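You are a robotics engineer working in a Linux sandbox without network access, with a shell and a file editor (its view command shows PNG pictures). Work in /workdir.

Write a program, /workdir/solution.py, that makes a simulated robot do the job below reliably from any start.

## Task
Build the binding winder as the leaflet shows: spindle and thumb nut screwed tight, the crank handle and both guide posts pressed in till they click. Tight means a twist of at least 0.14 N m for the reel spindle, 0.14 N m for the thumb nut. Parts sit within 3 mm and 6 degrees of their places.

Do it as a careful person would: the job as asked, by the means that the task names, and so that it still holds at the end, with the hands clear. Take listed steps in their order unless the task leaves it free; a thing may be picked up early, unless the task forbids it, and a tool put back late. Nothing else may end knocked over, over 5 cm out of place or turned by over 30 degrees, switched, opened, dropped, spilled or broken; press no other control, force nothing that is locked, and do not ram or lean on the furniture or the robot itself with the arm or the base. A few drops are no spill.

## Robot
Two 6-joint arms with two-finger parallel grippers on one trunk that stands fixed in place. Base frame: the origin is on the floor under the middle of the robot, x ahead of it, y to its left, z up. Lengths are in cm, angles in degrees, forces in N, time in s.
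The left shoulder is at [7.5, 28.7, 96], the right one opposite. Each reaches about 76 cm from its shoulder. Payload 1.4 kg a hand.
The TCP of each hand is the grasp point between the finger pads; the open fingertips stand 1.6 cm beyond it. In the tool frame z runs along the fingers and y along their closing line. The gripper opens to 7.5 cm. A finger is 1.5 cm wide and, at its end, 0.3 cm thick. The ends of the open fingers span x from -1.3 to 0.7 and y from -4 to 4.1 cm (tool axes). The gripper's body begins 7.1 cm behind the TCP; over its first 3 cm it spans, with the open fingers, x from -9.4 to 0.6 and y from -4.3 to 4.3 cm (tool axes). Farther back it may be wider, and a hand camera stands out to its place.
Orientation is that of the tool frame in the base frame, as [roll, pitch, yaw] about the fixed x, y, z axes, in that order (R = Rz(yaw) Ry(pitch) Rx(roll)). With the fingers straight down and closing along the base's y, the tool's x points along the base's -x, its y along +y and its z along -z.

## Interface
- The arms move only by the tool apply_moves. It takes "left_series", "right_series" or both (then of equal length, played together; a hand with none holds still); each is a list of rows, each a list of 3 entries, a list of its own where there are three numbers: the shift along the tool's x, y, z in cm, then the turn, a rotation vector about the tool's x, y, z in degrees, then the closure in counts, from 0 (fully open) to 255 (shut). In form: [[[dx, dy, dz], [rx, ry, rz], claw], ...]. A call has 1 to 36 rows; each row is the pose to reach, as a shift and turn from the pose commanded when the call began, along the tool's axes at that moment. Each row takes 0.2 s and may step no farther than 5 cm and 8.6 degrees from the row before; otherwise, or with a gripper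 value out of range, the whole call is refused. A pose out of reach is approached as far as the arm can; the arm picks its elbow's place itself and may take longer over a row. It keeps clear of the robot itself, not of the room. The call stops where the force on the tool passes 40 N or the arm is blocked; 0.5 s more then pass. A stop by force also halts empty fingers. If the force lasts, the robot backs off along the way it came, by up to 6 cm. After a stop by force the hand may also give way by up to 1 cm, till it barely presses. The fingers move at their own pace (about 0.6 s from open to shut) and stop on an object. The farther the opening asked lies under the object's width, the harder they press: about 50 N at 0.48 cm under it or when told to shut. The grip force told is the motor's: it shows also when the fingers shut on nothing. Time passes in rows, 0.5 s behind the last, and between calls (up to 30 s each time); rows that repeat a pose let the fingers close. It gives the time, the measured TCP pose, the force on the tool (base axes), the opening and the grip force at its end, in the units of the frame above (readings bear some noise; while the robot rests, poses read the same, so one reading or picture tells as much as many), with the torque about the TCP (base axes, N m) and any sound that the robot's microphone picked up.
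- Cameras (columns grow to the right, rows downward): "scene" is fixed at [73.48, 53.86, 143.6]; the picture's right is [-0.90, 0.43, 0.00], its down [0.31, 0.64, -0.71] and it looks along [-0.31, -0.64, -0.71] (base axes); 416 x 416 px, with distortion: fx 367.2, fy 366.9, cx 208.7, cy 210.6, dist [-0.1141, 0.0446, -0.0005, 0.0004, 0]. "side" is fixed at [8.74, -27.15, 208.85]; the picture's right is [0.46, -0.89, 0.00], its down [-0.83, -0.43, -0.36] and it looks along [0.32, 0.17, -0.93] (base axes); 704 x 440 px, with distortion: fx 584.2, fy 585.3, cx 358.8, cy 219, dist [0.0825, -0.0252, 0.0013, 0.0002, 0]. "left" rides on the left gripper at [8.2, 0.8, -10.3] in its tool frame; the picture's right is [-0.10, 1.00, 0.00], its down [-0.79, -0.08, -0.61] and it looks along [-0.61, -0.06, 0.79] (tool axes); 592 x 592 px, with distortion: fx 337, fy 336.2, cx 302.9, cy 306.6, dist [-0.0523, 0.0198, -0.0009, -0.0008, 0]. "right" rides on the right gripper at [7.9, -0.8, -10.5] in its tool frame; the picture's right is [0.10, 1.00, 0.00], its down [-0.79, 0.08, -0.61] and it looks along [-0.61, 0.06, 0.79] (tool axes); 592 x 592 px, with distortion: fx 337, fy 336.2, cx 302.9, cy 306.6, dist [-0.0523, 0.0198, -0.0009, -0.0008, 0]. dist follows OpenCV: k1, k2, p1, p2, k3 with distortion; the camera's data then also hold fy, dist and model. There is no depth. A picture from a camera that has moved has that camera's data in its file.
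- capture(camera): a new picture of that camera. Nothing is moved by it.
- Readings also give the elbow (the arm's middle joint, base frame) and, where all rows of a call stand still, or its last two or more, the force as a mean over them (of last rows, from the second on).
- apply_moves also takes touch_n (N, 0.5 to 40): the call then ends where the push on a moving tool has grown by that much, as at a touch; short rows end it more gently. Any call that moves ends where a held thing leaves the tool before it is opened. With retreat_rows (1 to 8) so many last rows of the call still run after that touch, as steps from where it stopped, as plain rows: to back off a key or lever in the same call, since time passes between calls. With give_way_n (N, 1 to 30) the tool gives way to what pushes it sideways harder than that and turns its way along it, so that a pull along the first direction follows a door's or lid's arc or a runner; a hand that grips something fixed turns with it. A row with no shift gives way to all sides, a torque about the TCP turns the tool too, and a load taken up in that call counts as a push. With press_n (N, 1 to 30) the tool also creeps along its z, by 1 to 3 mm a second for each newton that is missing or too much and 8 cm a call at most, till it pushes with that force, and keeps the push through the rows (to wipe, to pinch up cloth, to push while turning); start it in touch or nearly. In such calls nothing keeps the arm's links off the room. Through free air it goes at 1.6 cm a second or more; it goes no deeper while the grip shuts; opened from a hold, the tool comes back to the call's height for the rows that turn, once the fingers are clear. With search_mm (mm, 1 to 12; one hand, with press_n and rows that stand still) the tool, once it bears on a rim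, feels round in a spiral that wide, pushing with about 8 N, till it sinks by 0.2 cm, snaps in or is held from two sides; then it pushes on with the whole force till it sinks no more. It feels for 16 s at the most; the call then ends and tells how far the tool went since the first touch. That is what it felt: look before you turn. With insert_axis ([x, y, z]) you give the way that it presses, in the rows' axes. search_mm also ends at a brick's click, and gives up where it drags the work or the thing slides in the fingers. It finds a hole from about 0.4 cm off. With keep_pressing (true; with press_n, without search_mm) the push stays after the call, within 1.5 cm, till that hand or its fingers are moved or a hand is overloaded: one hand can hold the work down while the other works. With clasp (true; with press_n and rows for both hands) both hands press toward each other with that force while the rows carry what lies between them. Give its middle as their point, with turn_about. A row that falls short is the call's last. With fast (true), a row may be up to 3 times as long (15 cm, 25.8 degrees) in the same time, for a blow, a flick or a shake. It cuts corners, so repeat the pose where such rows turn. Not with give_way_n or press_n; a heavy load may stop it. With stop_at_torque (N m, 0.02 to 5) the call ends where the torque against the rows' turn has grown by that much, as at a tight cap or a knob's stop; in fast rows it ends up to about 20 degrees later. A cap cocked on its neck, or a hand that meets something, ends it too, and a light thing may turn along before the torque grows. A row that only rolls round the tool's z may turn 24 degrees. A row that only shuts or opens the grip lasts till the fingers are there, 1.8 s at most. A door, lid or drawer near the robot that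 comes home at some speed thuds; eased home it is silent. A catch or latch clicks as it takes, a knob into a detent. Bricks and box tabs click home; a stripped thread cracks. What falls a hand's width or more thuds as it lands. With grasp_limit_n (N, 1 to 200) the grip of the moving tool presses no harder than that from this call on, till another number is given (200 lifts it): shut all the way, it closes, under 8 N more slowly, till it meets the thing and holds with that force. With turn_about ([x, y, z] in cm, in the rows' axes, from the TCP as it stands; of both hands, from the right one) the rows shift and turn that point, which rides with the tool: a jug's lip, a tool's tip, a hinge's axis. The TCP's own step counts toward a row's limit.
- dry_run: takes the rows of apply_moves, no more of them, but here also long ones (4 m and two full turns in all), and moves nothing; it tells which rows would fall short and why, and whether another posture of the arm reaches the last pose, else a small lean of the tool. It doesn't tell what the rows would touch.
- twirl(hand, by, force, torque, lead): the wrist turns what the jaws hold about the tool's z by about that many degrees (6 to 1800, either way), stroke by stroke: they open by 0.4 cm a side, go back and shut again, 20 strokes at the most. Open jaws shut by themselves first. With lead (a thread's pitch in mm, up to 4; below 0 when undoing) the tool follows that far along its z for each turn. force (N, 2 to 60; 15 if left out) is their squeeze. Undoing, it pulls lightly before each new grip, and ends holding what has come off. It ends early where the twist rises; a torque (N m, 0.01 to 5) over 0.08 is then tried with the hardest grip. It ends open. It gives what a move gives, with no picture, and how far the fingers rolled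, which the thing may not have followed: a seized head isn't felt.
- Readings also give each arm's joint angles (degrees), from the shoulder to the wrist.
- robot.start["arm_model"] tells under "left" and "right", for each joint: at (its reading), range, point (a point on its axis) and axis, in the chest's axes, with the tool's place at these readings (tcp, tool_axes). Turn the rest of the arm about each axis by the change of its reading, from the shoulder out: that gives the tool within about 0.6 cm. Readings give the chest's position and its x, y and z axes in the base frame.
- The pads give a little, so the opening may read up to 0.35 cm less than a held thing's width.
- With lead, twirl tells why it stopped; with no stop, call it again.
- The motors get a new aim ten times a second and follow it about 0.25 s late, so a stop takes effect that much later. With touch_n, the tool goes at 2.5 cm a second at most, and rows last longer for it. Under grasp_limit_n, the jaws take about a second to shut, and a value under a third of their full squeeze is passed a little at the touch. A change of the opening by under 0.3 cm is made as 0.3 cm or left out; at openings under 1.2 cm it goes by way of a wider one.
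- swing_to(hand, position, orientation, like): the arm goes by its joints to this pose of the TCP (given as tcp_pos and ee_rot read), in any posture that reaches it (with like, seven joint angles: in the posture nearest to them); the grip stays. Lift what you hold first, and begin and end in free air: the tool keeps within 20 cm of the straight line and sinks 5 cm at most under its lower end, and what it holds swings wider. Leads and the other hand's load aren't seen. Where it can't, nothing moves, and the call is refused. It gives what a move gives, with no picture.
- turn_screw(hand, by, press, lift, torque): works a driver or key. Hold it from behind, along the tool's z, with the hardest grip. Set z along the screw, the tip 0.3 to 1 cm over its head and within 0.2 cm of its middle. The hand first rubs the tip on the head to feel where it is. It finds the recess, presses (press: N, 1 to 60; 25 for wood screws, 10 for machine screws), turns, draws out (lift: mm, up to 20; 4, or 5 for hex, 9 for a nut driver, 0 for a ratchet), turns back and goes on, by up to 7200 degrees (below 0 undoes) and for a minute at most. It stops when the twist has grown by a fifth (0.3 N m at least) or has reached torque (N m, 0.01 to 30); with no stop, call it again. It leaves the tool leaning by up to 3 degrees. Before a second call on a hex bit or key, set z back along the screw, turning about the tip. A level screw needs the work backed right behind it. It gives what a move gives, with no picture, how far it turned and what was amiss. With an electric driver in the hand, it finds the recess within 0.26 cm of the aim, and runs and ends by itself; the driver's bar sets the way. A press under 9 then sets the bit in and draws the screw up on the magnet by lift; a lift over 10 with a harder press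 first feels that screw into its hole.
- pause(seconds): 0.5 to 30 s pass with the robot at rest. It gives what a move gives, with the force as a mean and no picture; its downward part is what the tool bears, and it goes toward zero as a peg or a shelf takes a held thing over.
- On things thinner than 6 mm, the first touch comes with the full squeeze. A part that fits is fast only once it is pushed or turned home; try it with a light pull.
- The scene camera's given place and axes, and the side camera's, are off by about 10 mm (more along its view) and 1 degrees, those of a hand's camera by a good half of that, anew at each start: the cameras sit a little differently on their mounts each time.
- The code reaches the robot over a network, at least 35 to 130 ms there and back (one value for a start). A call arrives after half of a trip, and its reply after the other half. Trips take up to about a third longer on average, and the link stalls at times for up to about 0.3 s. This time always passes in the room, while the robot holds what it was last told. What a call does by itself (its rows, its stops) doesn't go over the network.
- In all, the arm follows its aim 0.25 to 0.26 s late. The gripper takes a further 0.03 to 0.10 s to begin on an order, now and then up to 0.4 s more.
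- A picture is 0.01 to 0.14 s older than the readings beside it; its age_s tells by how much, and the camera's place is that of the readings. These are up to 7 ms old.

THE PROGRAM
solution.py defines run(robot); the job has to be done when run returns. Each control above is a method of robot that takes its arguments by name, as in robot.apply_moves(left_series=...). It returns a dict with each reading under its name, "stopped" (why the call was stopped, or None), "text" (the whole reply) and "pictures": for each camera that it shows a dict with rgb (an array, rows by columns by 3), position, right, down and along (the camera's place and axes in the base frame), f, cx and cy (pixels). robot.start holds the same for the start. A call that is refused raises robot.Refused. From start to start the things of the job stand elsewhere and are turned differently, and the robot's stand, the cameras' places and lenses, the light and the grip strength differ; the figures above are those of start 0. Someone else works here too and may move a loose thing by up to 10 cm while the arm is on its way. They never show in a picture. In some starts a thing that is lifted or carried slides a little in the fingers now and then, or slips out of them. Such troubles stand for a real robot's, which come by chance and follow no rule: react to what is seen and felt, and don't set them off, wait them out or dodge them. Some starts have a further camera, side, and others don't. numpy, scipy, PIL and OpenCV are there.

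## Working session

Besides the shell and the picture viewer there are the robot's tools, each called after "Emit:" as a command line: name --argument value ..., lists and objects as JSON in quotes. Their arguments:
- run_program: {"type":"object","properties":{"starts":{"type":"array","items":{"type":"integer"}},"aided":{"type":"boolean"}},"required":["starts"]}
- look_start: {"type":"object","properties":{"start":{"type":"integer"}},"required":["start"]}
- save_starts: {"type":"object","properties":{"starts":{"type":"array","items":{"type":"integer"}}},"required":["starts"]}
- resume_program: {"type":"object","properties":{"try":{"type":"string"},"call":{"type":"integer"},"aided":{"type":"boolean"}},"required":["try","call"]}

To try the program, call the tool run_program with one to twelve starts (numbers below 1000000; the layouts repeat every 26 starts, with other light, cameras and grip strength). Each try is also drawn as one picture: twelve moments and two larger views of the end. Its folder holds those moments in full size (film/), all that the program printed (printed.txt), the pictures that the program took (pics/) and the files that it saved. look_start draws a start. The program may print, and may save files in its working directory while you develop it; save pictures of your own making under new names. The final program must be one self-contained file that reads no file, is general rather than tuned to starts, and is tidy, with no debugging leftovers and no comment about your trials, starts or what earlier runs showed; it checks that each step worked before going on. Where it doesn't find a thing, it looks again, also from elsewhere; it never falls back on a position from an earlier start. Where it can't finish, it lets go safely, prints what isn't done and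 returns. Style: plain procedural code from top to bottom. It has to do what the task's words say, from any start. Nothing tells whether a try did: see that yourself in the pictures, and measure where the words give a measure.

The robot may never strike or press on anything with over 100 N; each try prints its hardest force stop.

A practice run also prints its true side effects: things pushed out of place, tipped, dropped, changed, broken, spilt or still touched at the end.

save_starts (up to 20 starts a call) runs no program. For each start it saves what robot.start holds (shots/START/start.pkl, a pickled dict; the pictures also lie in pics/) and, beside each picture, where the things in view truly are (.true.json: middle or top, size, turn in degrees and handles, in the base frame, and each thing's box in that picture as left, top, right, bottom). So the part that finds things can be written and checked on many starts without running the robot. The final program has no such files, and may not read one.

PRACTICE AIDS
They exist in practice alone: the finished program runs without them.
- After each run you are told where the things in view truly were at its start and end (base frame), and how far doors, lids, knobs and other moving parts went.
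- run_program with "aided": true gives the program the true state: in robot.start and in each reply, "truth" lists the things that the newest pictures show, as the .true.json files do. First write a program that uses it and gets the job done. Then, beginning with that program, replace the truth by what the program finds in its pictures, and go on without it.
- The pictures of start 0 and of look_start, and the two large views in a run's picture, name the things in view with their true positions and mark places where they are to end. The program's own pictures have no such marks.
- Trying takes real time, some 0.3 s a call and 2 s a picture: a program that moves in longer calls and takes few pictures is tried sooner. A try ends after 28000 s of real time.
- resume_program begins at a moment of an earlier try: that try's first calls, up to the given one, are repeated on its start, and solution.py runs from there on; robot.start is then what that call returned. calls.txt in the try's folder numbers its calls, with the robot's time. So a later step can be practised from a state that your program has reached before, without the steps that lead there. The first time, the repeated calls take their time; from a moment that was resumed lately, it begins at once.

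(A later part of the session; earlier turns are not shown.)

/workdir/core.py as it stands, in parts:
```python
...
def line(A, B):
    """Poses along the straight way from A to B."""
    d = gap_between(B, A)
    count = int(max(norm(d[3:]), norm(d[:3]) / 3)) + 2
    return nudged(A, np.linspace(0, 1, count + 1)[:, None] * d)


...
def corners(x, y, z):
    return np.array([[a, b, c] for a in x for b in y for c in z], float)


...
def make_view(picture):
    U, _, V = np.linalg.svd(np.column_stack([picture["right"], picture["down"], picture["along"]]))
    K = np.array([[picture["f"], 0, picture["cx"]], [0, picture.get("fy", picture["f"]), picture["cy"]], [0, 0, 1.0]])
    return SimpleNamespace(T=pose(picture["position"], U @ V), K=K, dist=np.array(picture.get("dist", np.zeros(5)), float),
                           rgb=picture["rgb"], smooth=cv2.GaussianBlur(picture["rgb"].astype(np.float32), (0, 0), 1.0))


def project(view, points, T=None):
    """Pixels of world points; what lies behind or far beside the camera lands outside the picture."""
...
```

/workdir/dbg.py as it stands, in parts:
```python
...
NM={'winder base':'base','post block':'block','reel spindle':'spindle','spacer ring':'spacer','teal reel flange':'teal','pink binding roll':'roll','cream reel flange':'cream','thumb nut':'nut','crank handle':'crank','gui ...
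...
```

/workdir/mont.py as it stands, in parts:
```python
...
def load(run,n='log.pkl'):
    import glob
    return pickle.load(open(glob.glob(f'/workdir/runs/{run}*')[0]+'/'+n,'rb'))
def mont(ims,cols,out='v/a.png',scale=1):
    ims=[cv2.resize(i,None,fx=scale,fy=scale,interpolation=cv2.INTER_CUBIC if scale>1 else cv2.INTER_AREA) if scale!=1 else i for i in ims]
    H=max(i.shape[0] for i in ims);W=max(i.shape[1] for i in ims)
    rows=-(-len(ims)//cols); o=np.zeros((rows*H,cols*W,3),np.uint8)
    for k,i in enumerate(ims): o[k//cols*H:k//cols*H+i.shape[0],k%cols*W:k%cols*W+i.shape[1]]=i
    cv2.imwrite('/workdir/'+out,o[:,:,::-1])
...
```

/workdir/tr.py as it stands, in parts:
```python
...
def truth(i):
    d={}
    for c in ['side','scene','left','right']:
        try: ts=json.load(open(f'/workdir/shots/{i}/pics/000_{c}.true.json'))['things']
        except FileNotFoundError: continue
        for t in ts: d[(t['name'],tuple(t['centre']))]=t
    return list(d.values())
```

```bash
cd /workdir && cat src/e_fit.py && cat mont.py tr.py replay.py dbg.py
```

```text
# ---------------------------------------------------------------- fitting shapes to pictures

def form_of(name):
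    return SHAPES[name.rstrip("12")]


def place_of(name):
    """A thing's pose in the world, also while a hand holds it."""
    for hand, arm in world.arm.items():
        if arm.held == name:
            return tool(hand) @ arm.grip
    return world.things[name]


def bodies_except(*names):
    return [(place_of(name), body) for name in world.things if name not in names for body in form_of(name).bodies]


def visible_edges(view, name, T):
    """Edge points of a thing at T that the view shows: in the thing's frame, as pixels, and the edges' normals."""
    eye = view.T[:3, 3]
    form = form_of(name)
    spacing = max(norm(eye - T[:3, 3]) / view.K[0, 0] * 4, .5 if form.box else 0)
    local, ways = outline(form, carry(inv(T), eye), spacing)
    points = carry(T, local)
    pixels = project(view, points)
    along = project(view, points + .05 * ways @ T[:3, :3].T) - pixels
    k = np.nonzero(in_picture(view, pixels, 8) & (norm(along) > 1e-4))[0]
    k = k[~blocked(points[k], eye, [b for hand, (S, gap) in view.hands.items() for b in hand_bodies(S, gap, hand != view.hand)], .1)]
    k = k[~blocked(points[k], eye, bodies_except(name), -.06)]
    return local[k], pixels[k], unit(along[k])[:, ::-1] * [1, -1]


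def contrast(view, pixels, normals):
    """How sharply the colour changes across an edge at these pixels, relative to the brightness."""
    a, b = pick_pixels(view.smooth, pixels + normals), pick_pixels(view.smooth, pixels - normals)
    return norm(a - b) / (norm(a + b) / 2 + 60)


def find_edges(view, pixels, normals, reach):
    """How far along each normal the nearest clear edge lies, and how clear it is (0 to 1)."""
    steps = np.arange(-reach - .5, reach + .51, .5)
    across = pixels[:, None] + steps[:, None] * normals[:, None]
    along = 1.5 * normals[:, None, ::-1] * [1, -1]
    sharp = sum(contrast(view, across + k * along, normals[:, None]) for k in (-1, 0, 1)) / 3
    left, middle, right = sharp[:, :-2], sharp[:, 1:-1], sharp[:, 2:]
    score = ((middle >= left) & (middle > right)) * np.minimum(middle, .2 + .2 * middle) * np.exp(-(steps[1:-1] / reach) ** 2)
    n, k = np.arange(len(pixels)), score.argmax(1)
    fine = .25 * (left - right)[n, k] / np.minimum((left - 2 * middle + right)[n, k], -1e-9)
    return steps[k + 1] + fine.clip(-.25, .25), (score[n, k] > 0) * np.clip((middle[n, k] - .025) / .08, 0, 1)


def frame_in(view, hand):
    return np.eye(4) if hand is None else view.hands[hand][0]


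def best_of(name, candidates, views, hand=None):
    """How well the edges agree at each of several poses near the first."""
    score = np.zeros(len(candidates))
    for view in views:
        F = frame_in(view, hand)
        local, _, normals = visible_edges(view, name, F @ candidates[0])
        if len(local):
            k = slice(None, None, len(local) // 150 + 1)
            pixels = project(view, carry(F @ candidates, local[k]))
            score += np.minimum(contrast(view, pixels, 1.5 * normals[k]), .3).sum(1)
    return score


def fit_pose(name, T, views, spread, hand=None, reaches=(6, 4, 3, 2, 2), about=None):
    """Fits a thing's pose (in the tool frame, if hand is given) to the edges in the views.

    spread tells how far it may be from T, as a turn about the point `about` on its axis and a shift.
    Returns the pose, the share of its outline that was found, and the pose's covariance."""
    pivot = pose((0, 0, form_of(name).top / 2 if about is None else about))
    start, d, share = T @ pivot, np.zeros(6), 0
    prior = np.diag(np.asarray(spread, float) ** -2) if np.ndim(spread) == 1 else np.linalg.inv(spread)
    normal = prior
    for reach in reaches:
        T, rows, misses, weights = nudged(start, d) @ inv(pivot), [], [], []
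        trials = nudged(start, d + np.eye(6) * 1e-3) @ inv(pivot)
        for view in views:
            F = frame_in(view, hand)
            local, pixels, normals = visible_edges(view, name, F @ T)
            if len(local) > 3:
                miss, clear = find_edges(view, pixels, normals, reach)
                rows.append((((project(view, carry(F @ trials, local)) - pixels) * normals).sum(-1) / 1e-3).T)
                misses.append(miss)
                weights.append(clear)
        if not rows:
            return T, 0, np.linalg.inv(prior)
        A, miss, clear = np.vstack(rows), np.concatenate(misses), np.concatenate(weights)
        step = np.zeros(6)
        for scale in (reach / 2, reach / 3, reach / 3):
            weight = .5 * clear / (1 + ((miss - A @ step) / scale) ** 2) ** 2
            normal = (A.T * weight) @ A + prior
            step = np.linalg.solve(normal, A.T @ (weight * miss) - prior @ d)
        d = d + step
        share = np.mean((clear > .3) & (np.abs(miss - A @ step) < 1.2))
    return nudged(start, d) @ inv(pivot), share, np.linalg.inv(normal)
import cv2,numpy as np,pickle
def load(run,n='log.pkl'):
    import glob
    return pickle.load(open(glob.glob(f'/workdir/runs/{run}*')[0]+'/'+n,'rb'))
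def mont(ims,cols,out='v/a.png',scale=1):
    ims=[cv2.resize(i,None,fx=scale,fy=scale,interpolation=cv2.INTER_CUBIC if scale>1 else cv2.INTER_AREA) if scale!=1 else i for i in ims]
    H=max(i.shape[0] for i in ims);W=max(i.shape[1] for i in ims)
    rows=-(-len(ims)//cols); o=np.zeros((rows*H,cols*W,3),np.uint8)
    for k,i in enumerate(ims): o[k//cols*H:k//cols*H+i.shape[0],k%cols*W:k%cols*W+i.shape[1]]=i
    cv2.imwrite('/workdir/'+out,o[:,:,::-1])
def up(i): return np.ascontiguousarray(i[::-1,::-1])
import json,glob
def truth(i):
    d={}
    for c in ['side','scene','left','right']:
        try: ts=json.load(open(f'/workdir/shots/{i}/pics/000_{c}.true.json'))['things']
        except FileNotFoundError: continue
        for t in ts: d[(t['name'],tuple(t['centre']))]=t
    return list(d.values())
from mont import *
import core as c, numpy as np, pickle
np.set_printoptions(precision=2, suppress=True, linewidth=170)
class Fake:
    def capture(s,camera): return dict(pictures={camera:s.pic})
def replay(run,st,mat,verbose=False):
    L=load(run); f=Fake(); f.start=pickle.load(open(f'/workdir/shots/{st}/start.pkl','rb')); c.wake(f); c.world.mat=np.array(mat); V=[]
    for l in L:
        if l['cam'] not in c.HANDS: continue
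        h=l['cam']; c.take_readings(l['rd']); a=c.world.arm[h]
        a.side=np.tanh((c.solve(h,c.pose(*l['cmd'][h]))[0]-a.q)/.1)
        f.pic=l['pic']; v=c.look(h); v.name=l['name']; V.append(v)
        if verbose: print(h,v.located,getattr(v,'miss',0))
    return V
from replay import *
import cv2,json
from tr import truth
NM={'winder base':'base','post block':'block','reel spindle':'spindle','spacer ring':'spacer','teal reel flange':'teal','pink binding roll':'roll','cream reel flange':'cream','thumb nut':'nut','crank handle':'crank','guide post':'post'}
def things_from(tr):
    out={};k=0
    for t in tr:
        if t['name'] not in NM: continue
        n=NM[t['name']]
        if n=='post': k+=1; n+=str(k)
        R=c.spin(2,t['yaw'])@c.spin(1,t['tilt']); out[n]=c.pose(t['centre'],R)@c.pose((0,0,-t['size'][2]/2))
    return out
def crop(v,name,T,size=300,draw=True,margin=1.25):
    px=c.project(v,c.carry(T,c.form_of(name).skin)); m=(px.min(0)+px.max(0))/2; r=max((px.max(0)-px.min(0)).max()/2*margin,18); s=size/2/r
    M=np.array([[-s,0,size/2+s*m[0]],[0,-s,size/2+s*m[1]]]) if getattr(v,'hand',None) else np.array([[s,0,size/2-s*m[0]],[0,s,size/2-s*m[1]]])
    o=cv2.warpAffine(v.rgb,M,(size,size),flags=cv2.INTER_CUBIC)
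    if draw:
        for p in c.visible_edges(v,name,T)[1]:
            cv2.circle(o,tuple(np.rint((M@[*p,1])*16).astype(int).tolist()),14,(0,255,0),-1,cv2.LINE_AA,4)
    return o
def near_views(V,name,T,n=4,maxd=30):
    o=[]
    for v in V:
        if not v.located: continue
        d=c.norm(v.T[:3,3]-T[:3,3]); k=len(c.visible_edges(v,name,T)[0]); a=len(c.outline(c.form_of(name),c.carry(c.inv(T),v.T[:3,3]),max(d/v.K[0,0]*4,.5 if c.form_of(name).box else 0))[0])
        if d<maxd and k>.55*a: o.append((d,v))
    return [v for d,v in sorted(o,key=lambda x:x[0])[:n]]
```

View /workdir/start0/pics/000_scene.png

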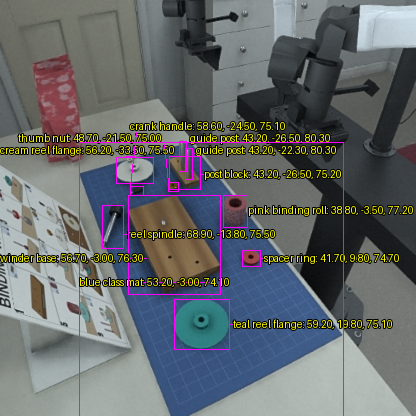

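View /workdir/start0/pics/000_side.png

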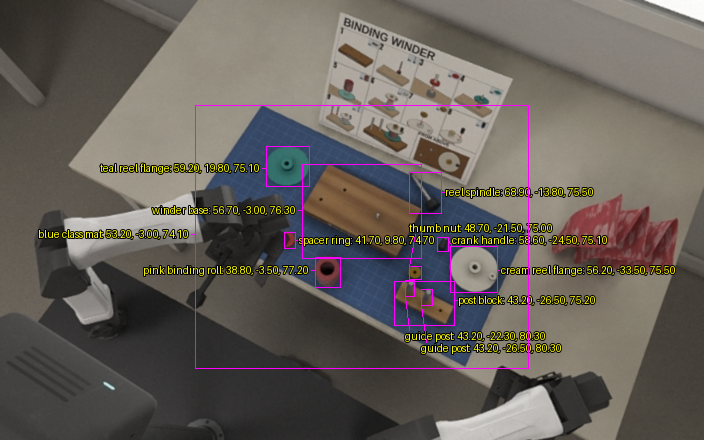

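```bash
cd /workdir && ls runs runs/008_start4 runs/008_start4/* | head -60; cat shots/0/pics/000_side.true.json | head -c 3500; cat t1.py; ls v
```

```text
runs/008_start4/calls.txt
runs/008_start4/film.png
runs/008_start4/log.pkl
runs/008_start4/printed.txt
runs/008_start4/solution.py

runs:
003_start10
004_start4
005_start4
006_start4
007_start4
008_start11
008_start19
008_start4

runs/008_start4:
calls.txt
film
film.png
log.pkl
pics
printed.txt
solution.py

runs/008_start4/film:
00_0s.png
01_18s.png
02_46s.png
03_63s.png
04_86s.png
05_104s.png
06_127s.png
07_153s.png
08_184s.png
09_207s.png
10_246s.png
11_282s.png

runs/008_start4/pics:
000_left.json
000_left.png
000_right.json
000_right.png
000_scene.json
000_scene.png
000_side.json
000_side.png
004_right.json
004_right.png
006_right.json
006_right.png
009_right.json
009_right.png
011_right.json
011_right.png
014_right.json
014_right.png
016_right.json
016_right.png
{"time_s": 0.0, "things": [{"name": "spacer ring", "centre": [41.7, 9.8, 74.7], "size": [4.0, 4.0, 0.9], "yaw": 157.0, "tilt": 0, "foot_top_z": [74.3, 75.2], "box": [284, 232, 295, 248]}, {"name": "teal reel flange", "centre": [59.2, 19.8, 75.1], "size": [11.2, 11.2, 1.6], "yaw": 157.0, "tilt": 0, "foot_top_z": [74.3, 75.9], "box": [266, 146, 309, 186]}, {"name": "pink binding roll", "centre": [38.8, -3.5, 77.2], "size": [5.6, 5.6, 5.8], "yaw": -11.0, "tilt": 0, "foot_top_z": [74.3, 80.1], "box": [315, 257, 340, 287]}, {"name": "cream reel flange", "centre": [56.2, -33.5, 75.5], "size": [11.2, 11.2, 2.4], "yaw": -90.0, "tilt": 0, "foot_top_z": [74.3, 76.7], "box": [450, 246, 497, 292]}, {"name": "reel spindle", "centre": [68.9, -13.8, 75.5], "size": [3.6, 3.6, 12.0], "yaw": 94.0, "tilt": 98, "foot_top_z": [72.8, 78.2], "box": [409, 172, 441, 213]}, {"name":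 "thumb nut", "centre": [48.7, -21.5, 75.0], "size": [3.0, 3.0, 1.5], "yaw": -66.0, "tilt": 0, "foot_top_z": [74.3, 75.8], "box": [409, 266, 421, 279]}, {"name": "crank handle", "centre": [58.6, -24.5, 75.1], "size": [1.9, 1.9, 3.7], "yaw": -58.0, "tilt": 84, "foot_top_z": [73.8, 76.5], "box": [437, 237, 448, 251]}, {"name": "guide post", "centre": [43.2, -22.3, 80.3], "size": [1.4, 1.4, 10.9], "yaw": -90.0, "tilt": 0, "foot_top_z": [74.9, 85.8], "box": [405, 280, 414, 296]}, {"name": "guide post", "centre": [43.2, -26.5, 80.3], "size": [1.4, 1.4, 10.9], "yaw": -90.0, "tilt": 0, "foot_top_z": [74.9, 85.8], "box": [421, 289, 432, 305]}, {"name": "post block", "centre": [43.2, -26.5, 75.2], "size": [13.0, 4.5, 1.8], "yaw": -90.0, "tilt": 0, "foot_top_z": [74.3, 76.1], "box": [394, 281, 454, 325]}, {"name": "blue class mat", "centre": [53.2, -3.0, 74.1], "size": [76.0, 37.0, 0.3], "yaw": -90.0, "tilt": 0, "foot_top_z": [74.0, 74.3], "box": [195, 105, 528, 368]}, {"name": "winder base", "centre": [56.7, -3.0, 76.3], "size": [26.0, 13.6, 4.1], "yaw": -90.0, "tilt": 0, "foot_top_z": [74.3, 78.4], "box": [302, 164, 421, 258]}]}from dbg import *
V=replay('008_start4',4,(43.2,-3))
st={h:c.world.arm[h] for h in c.HANDS}
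f=c.world.robot
for l in load('005'):
    if l['cam'] in c.HANDS and l['name']!='leaf':
        h=l['cam']; c.take_readings(l['rd']); a=c.world.arm[h]; a.side=np.tanh((c.solve(h,c.pose(*l['cmd'][h]))[0]-a.q)/.1)
        f.pic=l['pic']; V.append(c.look(h))
c.world.things=things_from(truth(4))
pickle.dump((V,c.world.things),open('v4.pkl','wb'))
ims=[]
for n in ('spindle','spacer','teal','cream','nut','crank','post1','base'):
    T=c.world.things[n]; vs=near_views(V,n,T,8,40)
    for v in vs[:3]: ims.append(crop(v,n,T,270))
    ims+=[np.zeros((270,270,3),np.uint8)]*(3-len(vs[:3]))
mont(ims,6)
a.png
scene.png
side0.png
side1.png
```

```bash
cd /workdir && cat > t2.py <<'E'
from tr import truth
import numpy as np
from dbg import NM
names=set()
for i in range(26):
    t=truth(i); b=[x for x in t if x['name']=='winder base'][0]['centre']
    def rr(p): return [round(float(np.hypot(p[0]-6,p[1]-s*30))) for s in (1,-1)]
    s=f"{i:2d} base {b[0]:.0f},{b[1]:3.0f} stud {rr((b[0],b[1]-4.5))} h2 {rr((b[0]-2.5,b[1]+10))}"
    for x in t:
        n=NM.get(x['name']); names.add(x['name'])
        if n in('spindle','spacer','teal','roll','cream','nut','crank'): r=rr(x['centre']); s+=f" {n[:3]} {r[0]}/{r[1]}"
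    print(s)
print(names)
for i in range(26):
    t=truth(i); b=[x for x in t if x['name']=='winder base'][0]['centre']
    for x in t:
        if x['name'] not in NM and 'mat' not in x['name']: print(i,x['name'],np.round(np.array(x['centre'])-[b[0],b[1],0],1),x['size'],x['yaw'],x['tilt'])
E
python3 t2.py
```

```text
 0 base 57, -3 stud [63, 55] h2 [53, 61] spa 41/53 tea 54/73 rol 47/42 cre 81/50 spi 77/65 nut 67/44 cra 76/53
 1 base 52,  2 stud [56, 53] h2 [47, 60] spa 29/60 tea 53/78 rol 33/52 cre 73/42 spi 66/68 nut 67/52 cra 67/25
 2 base 62,  7 stud [62, 64] h2 [55, 71] spa 37/68 tea 55/83 rol 46/51 cre 79/58 spi 60/38 nut 77/69 cra 70/42
 3 base 57,  7 stud [58, 60] h2 [50, 67] spa 30/69 tea 51/81 rol 45/53 cre 73/51 spi 71/67 nut 66/32 cra 50/33
 4 base 47, -3 stud [55, 47] h2 [45, 53] spa 36/36 tea 51/78 rol 29/62 cre 75/39 spi 63/35 nut 37/42 cra 44/39
 5 base 47, -3 stud [55, 47] h2 [45, 53] spa 35/41 tea 47/75 rol 27/60 cre 74/38 spi 76/51 nut 53/22 cra 72/53
 6 base 52,  7 stud [53, 56] h2 [45, 64] spa 39/40 tea 50/77 rol 31/53 cre 72/44 spi 74/57 nut 64/65 cra 59/30
 7 base 57,  7 stud [58, 60] h2 [50, 67] spa 38/61 tea 54/81 rol 38/76 cre 72/49 spi 48/49 nut 68/57 cra 65/30
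 8 base 57,  2 stud [60, 58] h2 [51, 64] spa 48/46 tea 58/79 rol 41/56 cre 82/54 spi 66/47 nut 71/65 cra 70/43
 9 base 67,  7 stud [67, 69] h2 [60, 75] spa 45/64 tea 67/93 rol 43/76 cre 80/62 spi 47/59 nut 59/45 cra 65/42
10 base 62, -3 stud [67, 60] h2 [58, 65] spa 58/43 tea 50/49 rol 45/71 cre 84/55 spi 88/67 nut 83/46 cra 60/39
11 base 52, -8 stud [62, 49] h2 [51, 54] spa 44/37 tea 50/64 rol 37/63 cre 82/46 spi 43/43 nut 59/37 cra 67/38
12 base 47, -3 stud [55, 47] h2 [45, 53] spa 32/65 tea 47/76 rol 37/39 cre 79/43 spi 64/59 nut 54/23 cra 79/33
13 base 47, 12 stud [47, 55] h2 [39, 65] spa 22/62 tea 48/81 rol 32/52 cre 58/43 spi 70/54 nut 63/29 cra 55/27
14 base 52, -8 stud [62, 49] h2 [51, 54] spa 34/48 tea 50/66 rol 29/55 cre 85/47 spi 54/36 nut 73/58 cra 60/29
15 base 52,  7 stud [53, 56] h2 [45, 64] spa 33/61 tea 57/88 rol 59/76 cre 72/46 spi 50/29 nut 44/48 cra 70/59
16 base 57,  2 stud [60, 58] h2 [51, 64] spa 43/75 tea 59/86 rol 42/45 cre 82/53 spi 78/62 nut 52/35 cra 49/38
17 base 47,  7 stud [49, 52] h2 [40, 61] spa 28/47 tea 24/66 rol 34/40 cre 67/41 spi 62/25 nut 74/51 cra 48/35Traceback (most recent call last):
  File "/workdir/t2.py", line 6, in <module>
    t=truth(i); b=[x for x in t if x['name']=='winder base'][0]['centre']
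                  ~~~~~~~~~~~~~~~~~~~~~~~~~~~~~~~~~~~~~~~~~~^^^
IndexError: list index out of range
```

```bash
cd /workdir && cat > t2.py <<'E'
from tr import truth
import numpy as np
from dbg import NM
names=set()
for i in range(26):
    t=truth(i); b=[x for x in t if x['name']=='winder base']
    if not b: print(i,[(x['name'],x['centre']) for x in t]); continue
    b=b[0]['centre']
    def rr(p): return [round(float(np.hypot(p[0]-6,p[1]-s*30))) for s in (1,-1)]
    s=f"{i:2d} base {b[0]:.0f},{b[1]:3.0f} stud {rr((b[0],b[1]-4.5))} h2 {rr((b[0]-2.5,b[1]+10))}"
    for x in t:
        n=NM.get(x['name']); names.add(x['name'])
        if n in('spindle','spacer','teal','roll','cream','nut','crank'): r=rr(x['centre']); s+=f" {n[:3]} {r[0]}/{r[1]}"
    if i>17: print(s)
print(names)
for i in range(26):
    t=truth(i); b=[x for x in t if x['name']=='winder base']
    if not b: continue
    b=b[0]['centre']
    for x in t:
        if x['name'] not in NM and 'mat' not in x['name']: print(i,x['name'],np.round(np.array(x['centre'])-[b[0],b[1],0],1),x['size'],x['yaw'],x['tilt'])
E
python3 t2.py; cat runs/008_start4/printed.txt | tail -20 | cut -c1-300
```

```text
18 [('spacer ring', [46.3, 10.7, 74.7]), ('teal reel flange', [68.3, 34.8, 75.1]), ('pink binding roll', [52.2, 33.9, 77.2]), ('cream reel flange', [64.1, -24.2, 75.5]), ('reel spindle', [45.2, 3.9, 75.5]), ('thumb nut', [46.7, -1.8, 75.0]), ('crank handle', [42.5, -11.8, 75.1]), ('guide post', [48.2, -12.3, 80.3]), ('guide post', [48.2, -16.5, 80.3]), ('post block', [48.2, -16.5, 75.2])]
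19 base 47, -3 stud [55, 47] h2 [45, 53] spa 48/29 tea 49/76 rol 46/63 cre 77/44 spi 43/39 nut 33/46 cra 72/23
20 base 52, -3 stud [59, 51] h2 [49, 57] spa 41/64 tea 51/72 rol 40/44 cre 81/45 spi 83/56 nut 65/39 cra 46/35
21 base 52, -3 stud [59, 51] h2 [49, 57] spa 34/65 tea 57/81 rol 42/38 cre 80/43 spi 55/32 nut 70/50 cra 70/26
22 base 57, -3 stud [63, 55] h2 [53, 61] spa 50/36 tea 59/76 rol 41/53 cre 81/50 spi 59/39 nut 85/63 cra 71/46
23 base 52,  7 stud [53, 56] h2 [45, 64] spa 54/77 tea 55/85 rol 41/49 cre 70/46 spi 71/35 nut 64/54 cra 55/42
24 base 62,  7 stud [62, 64] h2 [55, 71] spa 36/67 tea 63/93 rol 45/80 cre 77/56 spi 44/54 nut 48/46 cra 73/66
25 base 57,  7 stud [58, 60] h2 [50, 67] spa 47/76 tea 58/83 rol 42/58 cre 74/48 spi 77/63 nut 43/52 cra 73/37
{'crank handle', 'spacer ring', 'cream reel flange', 'guide post', 'pink binding roll', 'post block', 'blue class mat', 'reel spindle', 'thumb nut', 'teal reel flange', 'winder base'}
unreachable left [np.float64(51.2), 10, 92] [-18.64  62.9   22.43  95.46 -29.99  91.57]
```

```bash
cd /workdir && cat runs/008_start4/solution.py | tail -60; head -5 runs/008_start4/calls.txt; grep -n "leaflet\|bag" -r runs/*/printed.txt shots/*/pics/*.true.json | cut -c1-200 | head -5; python3 - <<'E'
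import pickle
s=pickle.load(open('/workdir/shots/0/start.pkl','rb'))
print(s.keys()); print(s['text'][:1500])
E
```

```text
    R=tool(az,pitch); d=R@np.array([-np.sin(np.radians(off)),0,np.cos(np.radians(off))])
    return np.array(target)-d*dist-R@CAMP,R
def go(h,p,R,**kw):
    q,m=ik(h,p,R)
    if m<1: print('unreachable',h,p,q); return None
    return goto(h,p,R,**kw)
def fk(h,q):
    q=np.asarray(q,float); A=rv([0,0,q[0]]); o=np.array([6,30 if h=='left' else -30,96.])
    P=[o,o+A@[2,0,0]]; ax=[np.array([0,0,1.]),A[:,1],A[:,1],A[:,1]]
    B=A@rv([0,q[1],0]); P.append(P[-1]+B@[0,0,26.4])
    B=B@rv([0,q[2]-90,0]); P.append(P[-1]+B@[24.5,0,6])
    B=B@rv([0,q[3],0]); P.append(P[-1]+B@[7.4,0,0]); ax.append(B[:,2])
    B=B@rv([0,0,q[4]]); P.append(P[-1]); ax.append(B[:,0])
    R=B@rv([q[5],0,0])@rv([0,90,0]); p=P[-1]+R@[4.4,0,16.635]
    ax=np.array(ax); J=np.vstack([np.cross(ax,p-np.array(P)).T,ax.T])
    return p,R,J
def qread(h):
    a=np.array(S.last[h+'_joint angles'])[[0,1,3,4,5,6]]; a[4]-=90; a*=[-1,1,1,1,1,-1] if h=='left' else [1,1,1,1,-1,1]
    p,R=read(h); p0,R0,J=fk(h,a)
    e=np.r_[(p-p0)/.006,Rot.from_matrix(R@R0.T).as_rotvec(degrees=True)/.035,np.zeros(6)]
    M=np.vstack([np.radians(J[:3])/.006,J[3:]/.035,np.eye(6)/.03])
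    return a+np.linalg.lstsq(M,e,rcond=None)[0]
def tau(h):
    J=fk(h,qread(h))[2]; return J[:3].T@S.last[h+'_force']/100+J[3:].T@S.last[h+'_ft_torque']
def playj(h,qs,claws=None,**kw):
    p0,R0=S.cmd[h]; rows=[]
        p,R,_=fk(h,q)
        if claws is not None: S.claw[h]=claws[k]
        rows.append([(R0.T@(p-p0)).tolist(),Rot.from_matrix(R0.T@R).as_rotvec(degrees=True).tolist(),int(S.claw[h])])
    r=note(S.robot.apply_moves(**{h+'_series':rows},**kw)); S.cmd[h]=(p,R)
    if r['stopped']: print('STOP',r['stopped'])
    return r
def run(robot):
    init(robot); rng=np.random.default_rng(0)
    B=np.array([t for t in robot.start['truth'] if 'mat' in t['name']][0]['centre'])
    for h,o,sg in (('right','left',-1),('left','right',1)):
        goto(o,[28,-sg*42,100],DOWN)
        n=0
        while n<28:
            t=B+[rng.uniform(-12,12),sg*rng.uniform(-12,34),0]
            p,R=view(h,t,rng.uniform(22,32),rng.uniform(-15,40),az=radial(h,t)+rng.uniform(-60,60),off=rng.uniform(10,30))
            R=R@rv([rng.uniform(-8,8),0,0])
            if ik(h,p,R)[1]<5 or p[2]<89 or p[0]>B[0]+17 or (p+R@CAMP)[2]<93 or p[0]<28: continue
            q0=ik(h,*S.cmd[h])[0]; q1=ik(h,p,R)[0]; N=int(np.abs(q1-q0).max()/3.2)+1
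            qs=[q0+(q1-q0)*k/N for k in range(1,N+1)]
            if N>34 or min(fk(h,q)[0][2] for q in qs)<88.5: continue
            try: playj(h,qs+[q1])
            except robot.Refused: continue
            n+=1
            if n%7==0: playj(h,[q1]*5,claws=[(85,170,255,128)[n//7-1]]*5)
            snap(h,'cal')
            if n%7==0: playj(h,[q1]*5,claws=[0]*5)
    goto('left',[32,30,98],tool(-30,15))
    goto('right',[32,-30,96],tool(0,10))
    goto('right',[B[0]-2,-8,90],tool(0,10))
    for p,az,pit in (([B[0]-2,12,92],-90,30),([B[0]-10,10,92],-60,30),([B[0]+8,10,92],-110,30),([B[0]-4,12,99],-90,45)):
        if go('left',p,tool(az,pit),hold=1): snap('left','other')
    snap('right','self')
    dump()
1 3.0 s apply_moves
2 5.8 s apply_moves
3 5.8 s capture
4 8.2 s apply_moves
5 8.3 s capture
runs/004_start4/printed.txt:31:{'stopped': None, 'text': 'right hand would fall short: row 1 (row 1: joint 4 at its end (1 is at the shoulder); short by 30.7 cm and 0.0 degrees; no clear posture reach
dict_keys(['stopped', 'text', 'clock', 'left_tcp_pos', 'left_ee_rot', 'left_force', 'left_ft_torque', 'left_finger_gap', 'left_grasp_force', 'left_joint angles', 'left_elbow', 'right_tcp_pos', 'right_ee_rot', 'right_force', 'right_ft_torque', 'right_finger_gap', 'right_grasp_force', 'right_joint angles', 'right_elbow', 'chest position', 'chest axes', 'pictures', 'arm_model'])
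clock: 0.0
left_tcp_pos: [26.08, 7.63, 99.79]
left_ee_rot: [-179.3, 0.0, 179.4]
left_force: [0.5, -0.3, -0.7]
left_ft_torque: [-0.04, 0.02, 0.01]
left_finger_gap: 7.5
left_grasp_force: 0.1
left_joint angles: [42.2, 12.9, 0.0, 86.1, 80.5, 89.4, 41.6]
left_elbow: [11.79, 24.72, 121.71]
right_tcp_pos: [22.46, -50.13, 96.65]
right_ee_rot: [180.0, -0.8, 179.5]
right_force: [0.7, 0.8, 0.9]
right_ft_torque: [0.0, 0.02, 0.0]
right_finger_gap: 7.5
right_grasp_force: 0.1
right_joint angles: [-43.7, 4.6, 0.0, 103.1, 73.0, 90.6, -43.3]
right_elbow: [9.01, -32.78, 122.31]
chest position: [-0.0, -0.0, 96.0]
chest axes: [[1.0, 0.0, 0.0], [0.0, 1.0, 0.0], [0.0, 0.0, 1.0]]
```

```bash
cd /workdir && python3 - <<'E'
from mont import *
import pickle
ims=[pickle.load(open(f'/workdir/shots/{i}/start.pkl','rb'))['pictures']['scene']['rgb'] for i in range(1,13)]
mont(ims,4)
E
```

```text
(no output)
```

View /workdir/v/a.png

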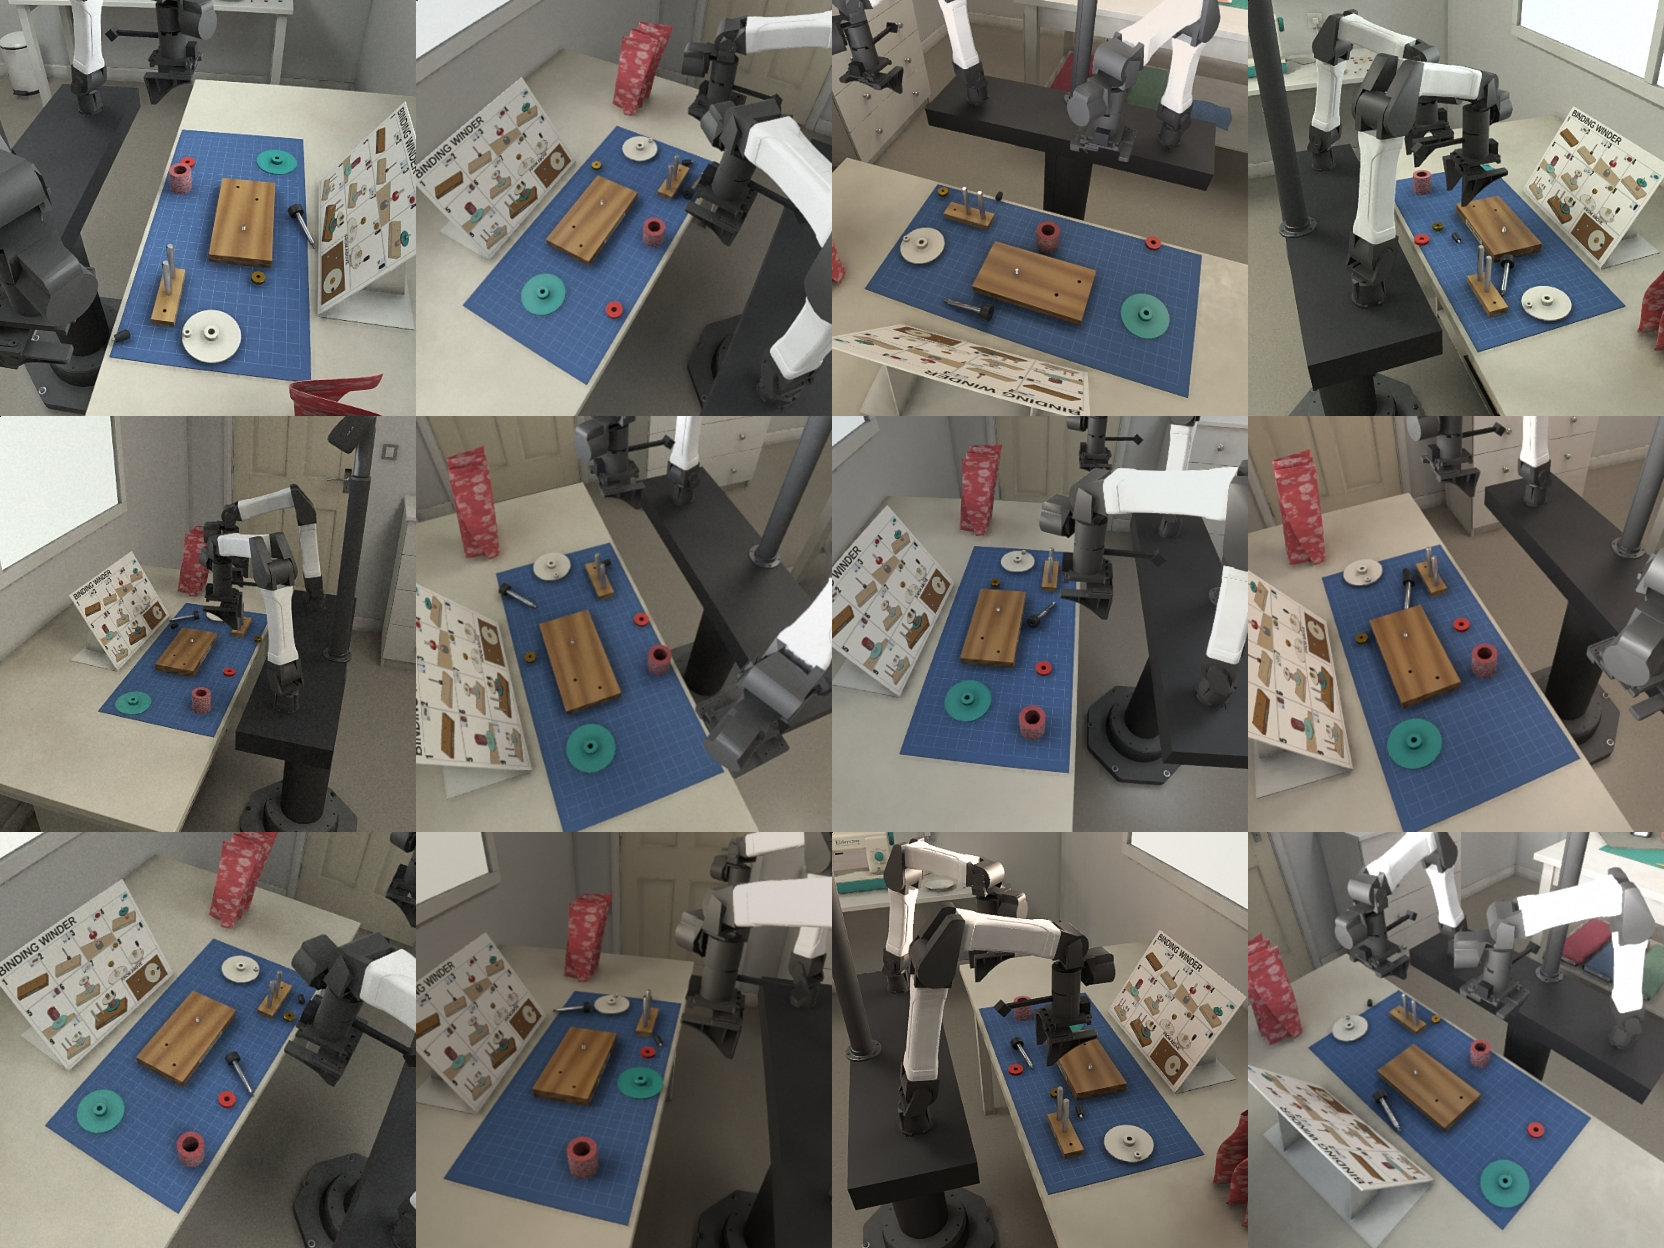

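```bash
cd /workdir && cat > t2.py <<'E'
from dbg import *
import pickle
ims=[]
def box(o,v,x,y,z,col):
    C=c.corners(x,y,z)
    for i,j in [(i, i + bit) for i in range(8) for bit in (1, 2, 4) if not i & bit]:
        P=c.project(v,np.linspace(C[i],C[j],20))*2+.5
        for a,b in zip(P[:-1],P[1:]):
            if np.abs(a-b).max()<200: cv2.line(o,tuple(map(int,a)),tuple(map(int,b)),col,1)
for i in (3,4,7,11):
    s=pickle.load(open(f'/workdir/shots/{i}/start.pkl','rb')); v=c.make_view(s['pictures']['scene'])
    b=[x for x in truth(i) if x['name']=='winder base'][0]['centre']
    o=cv2.resize(v.rgb,None,fx=2,fy=2,interpolation=cv2.INTER_CUBIC)
    box(o,v,(-12,14),(-40,40),(84,89),(255,255,0))
    box(o,v,(b[0]+17,b[0]+36),(b[1]-21,b[1]+21),(74,100.5),(255,0,255))
    box(o,v,(b[0]-22,b[0]+15),(b[1]-38,b[1]+38),(74.3,74.3),(0,255,0))
    ims.append(o)
mont(ims,2)
E
python3 t2.py; grep -o "no clear posture.*" runs/004_start4/printed.txt | cut -c1-700
```

```text
no clear posture reaches the last pose from here)', 'right hand would fall short': 'row 1 (row 1: joint 4 at its end (1 is at the shoulder); short by 30.7 cm and 0.0 degrees; no clear posture reaches the last pose from here)', 'truth': [{'name': 'spacer ring', 'centre': [26.0, -0.4, 74.7], 'size': [4.0, 4.0, 0.9], 'yaw': -116.0, 'tilt': 0, 'foot_top_z': [74.3, 75.2]}, {'name': 'teal reel flange', 'centre': [56.9, 28.6, 75.1], 'size': [11.2, 11.2, 1.6], 'yaw': 18.0, 'tilt': 0, 'foot_top_z': [74.3, 75.9]}, {'name': 'pink binding roll', 'centre': [34.6, 25.5, 77.2], 'size': [5.6, 5.6, 5.8], 'yaw': 101.0, 'tilt': 0, 'foot_top_z': [74.3, 80.1]}, {'name': 'cream reel flange', 'centre': [44.5, -34.
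```

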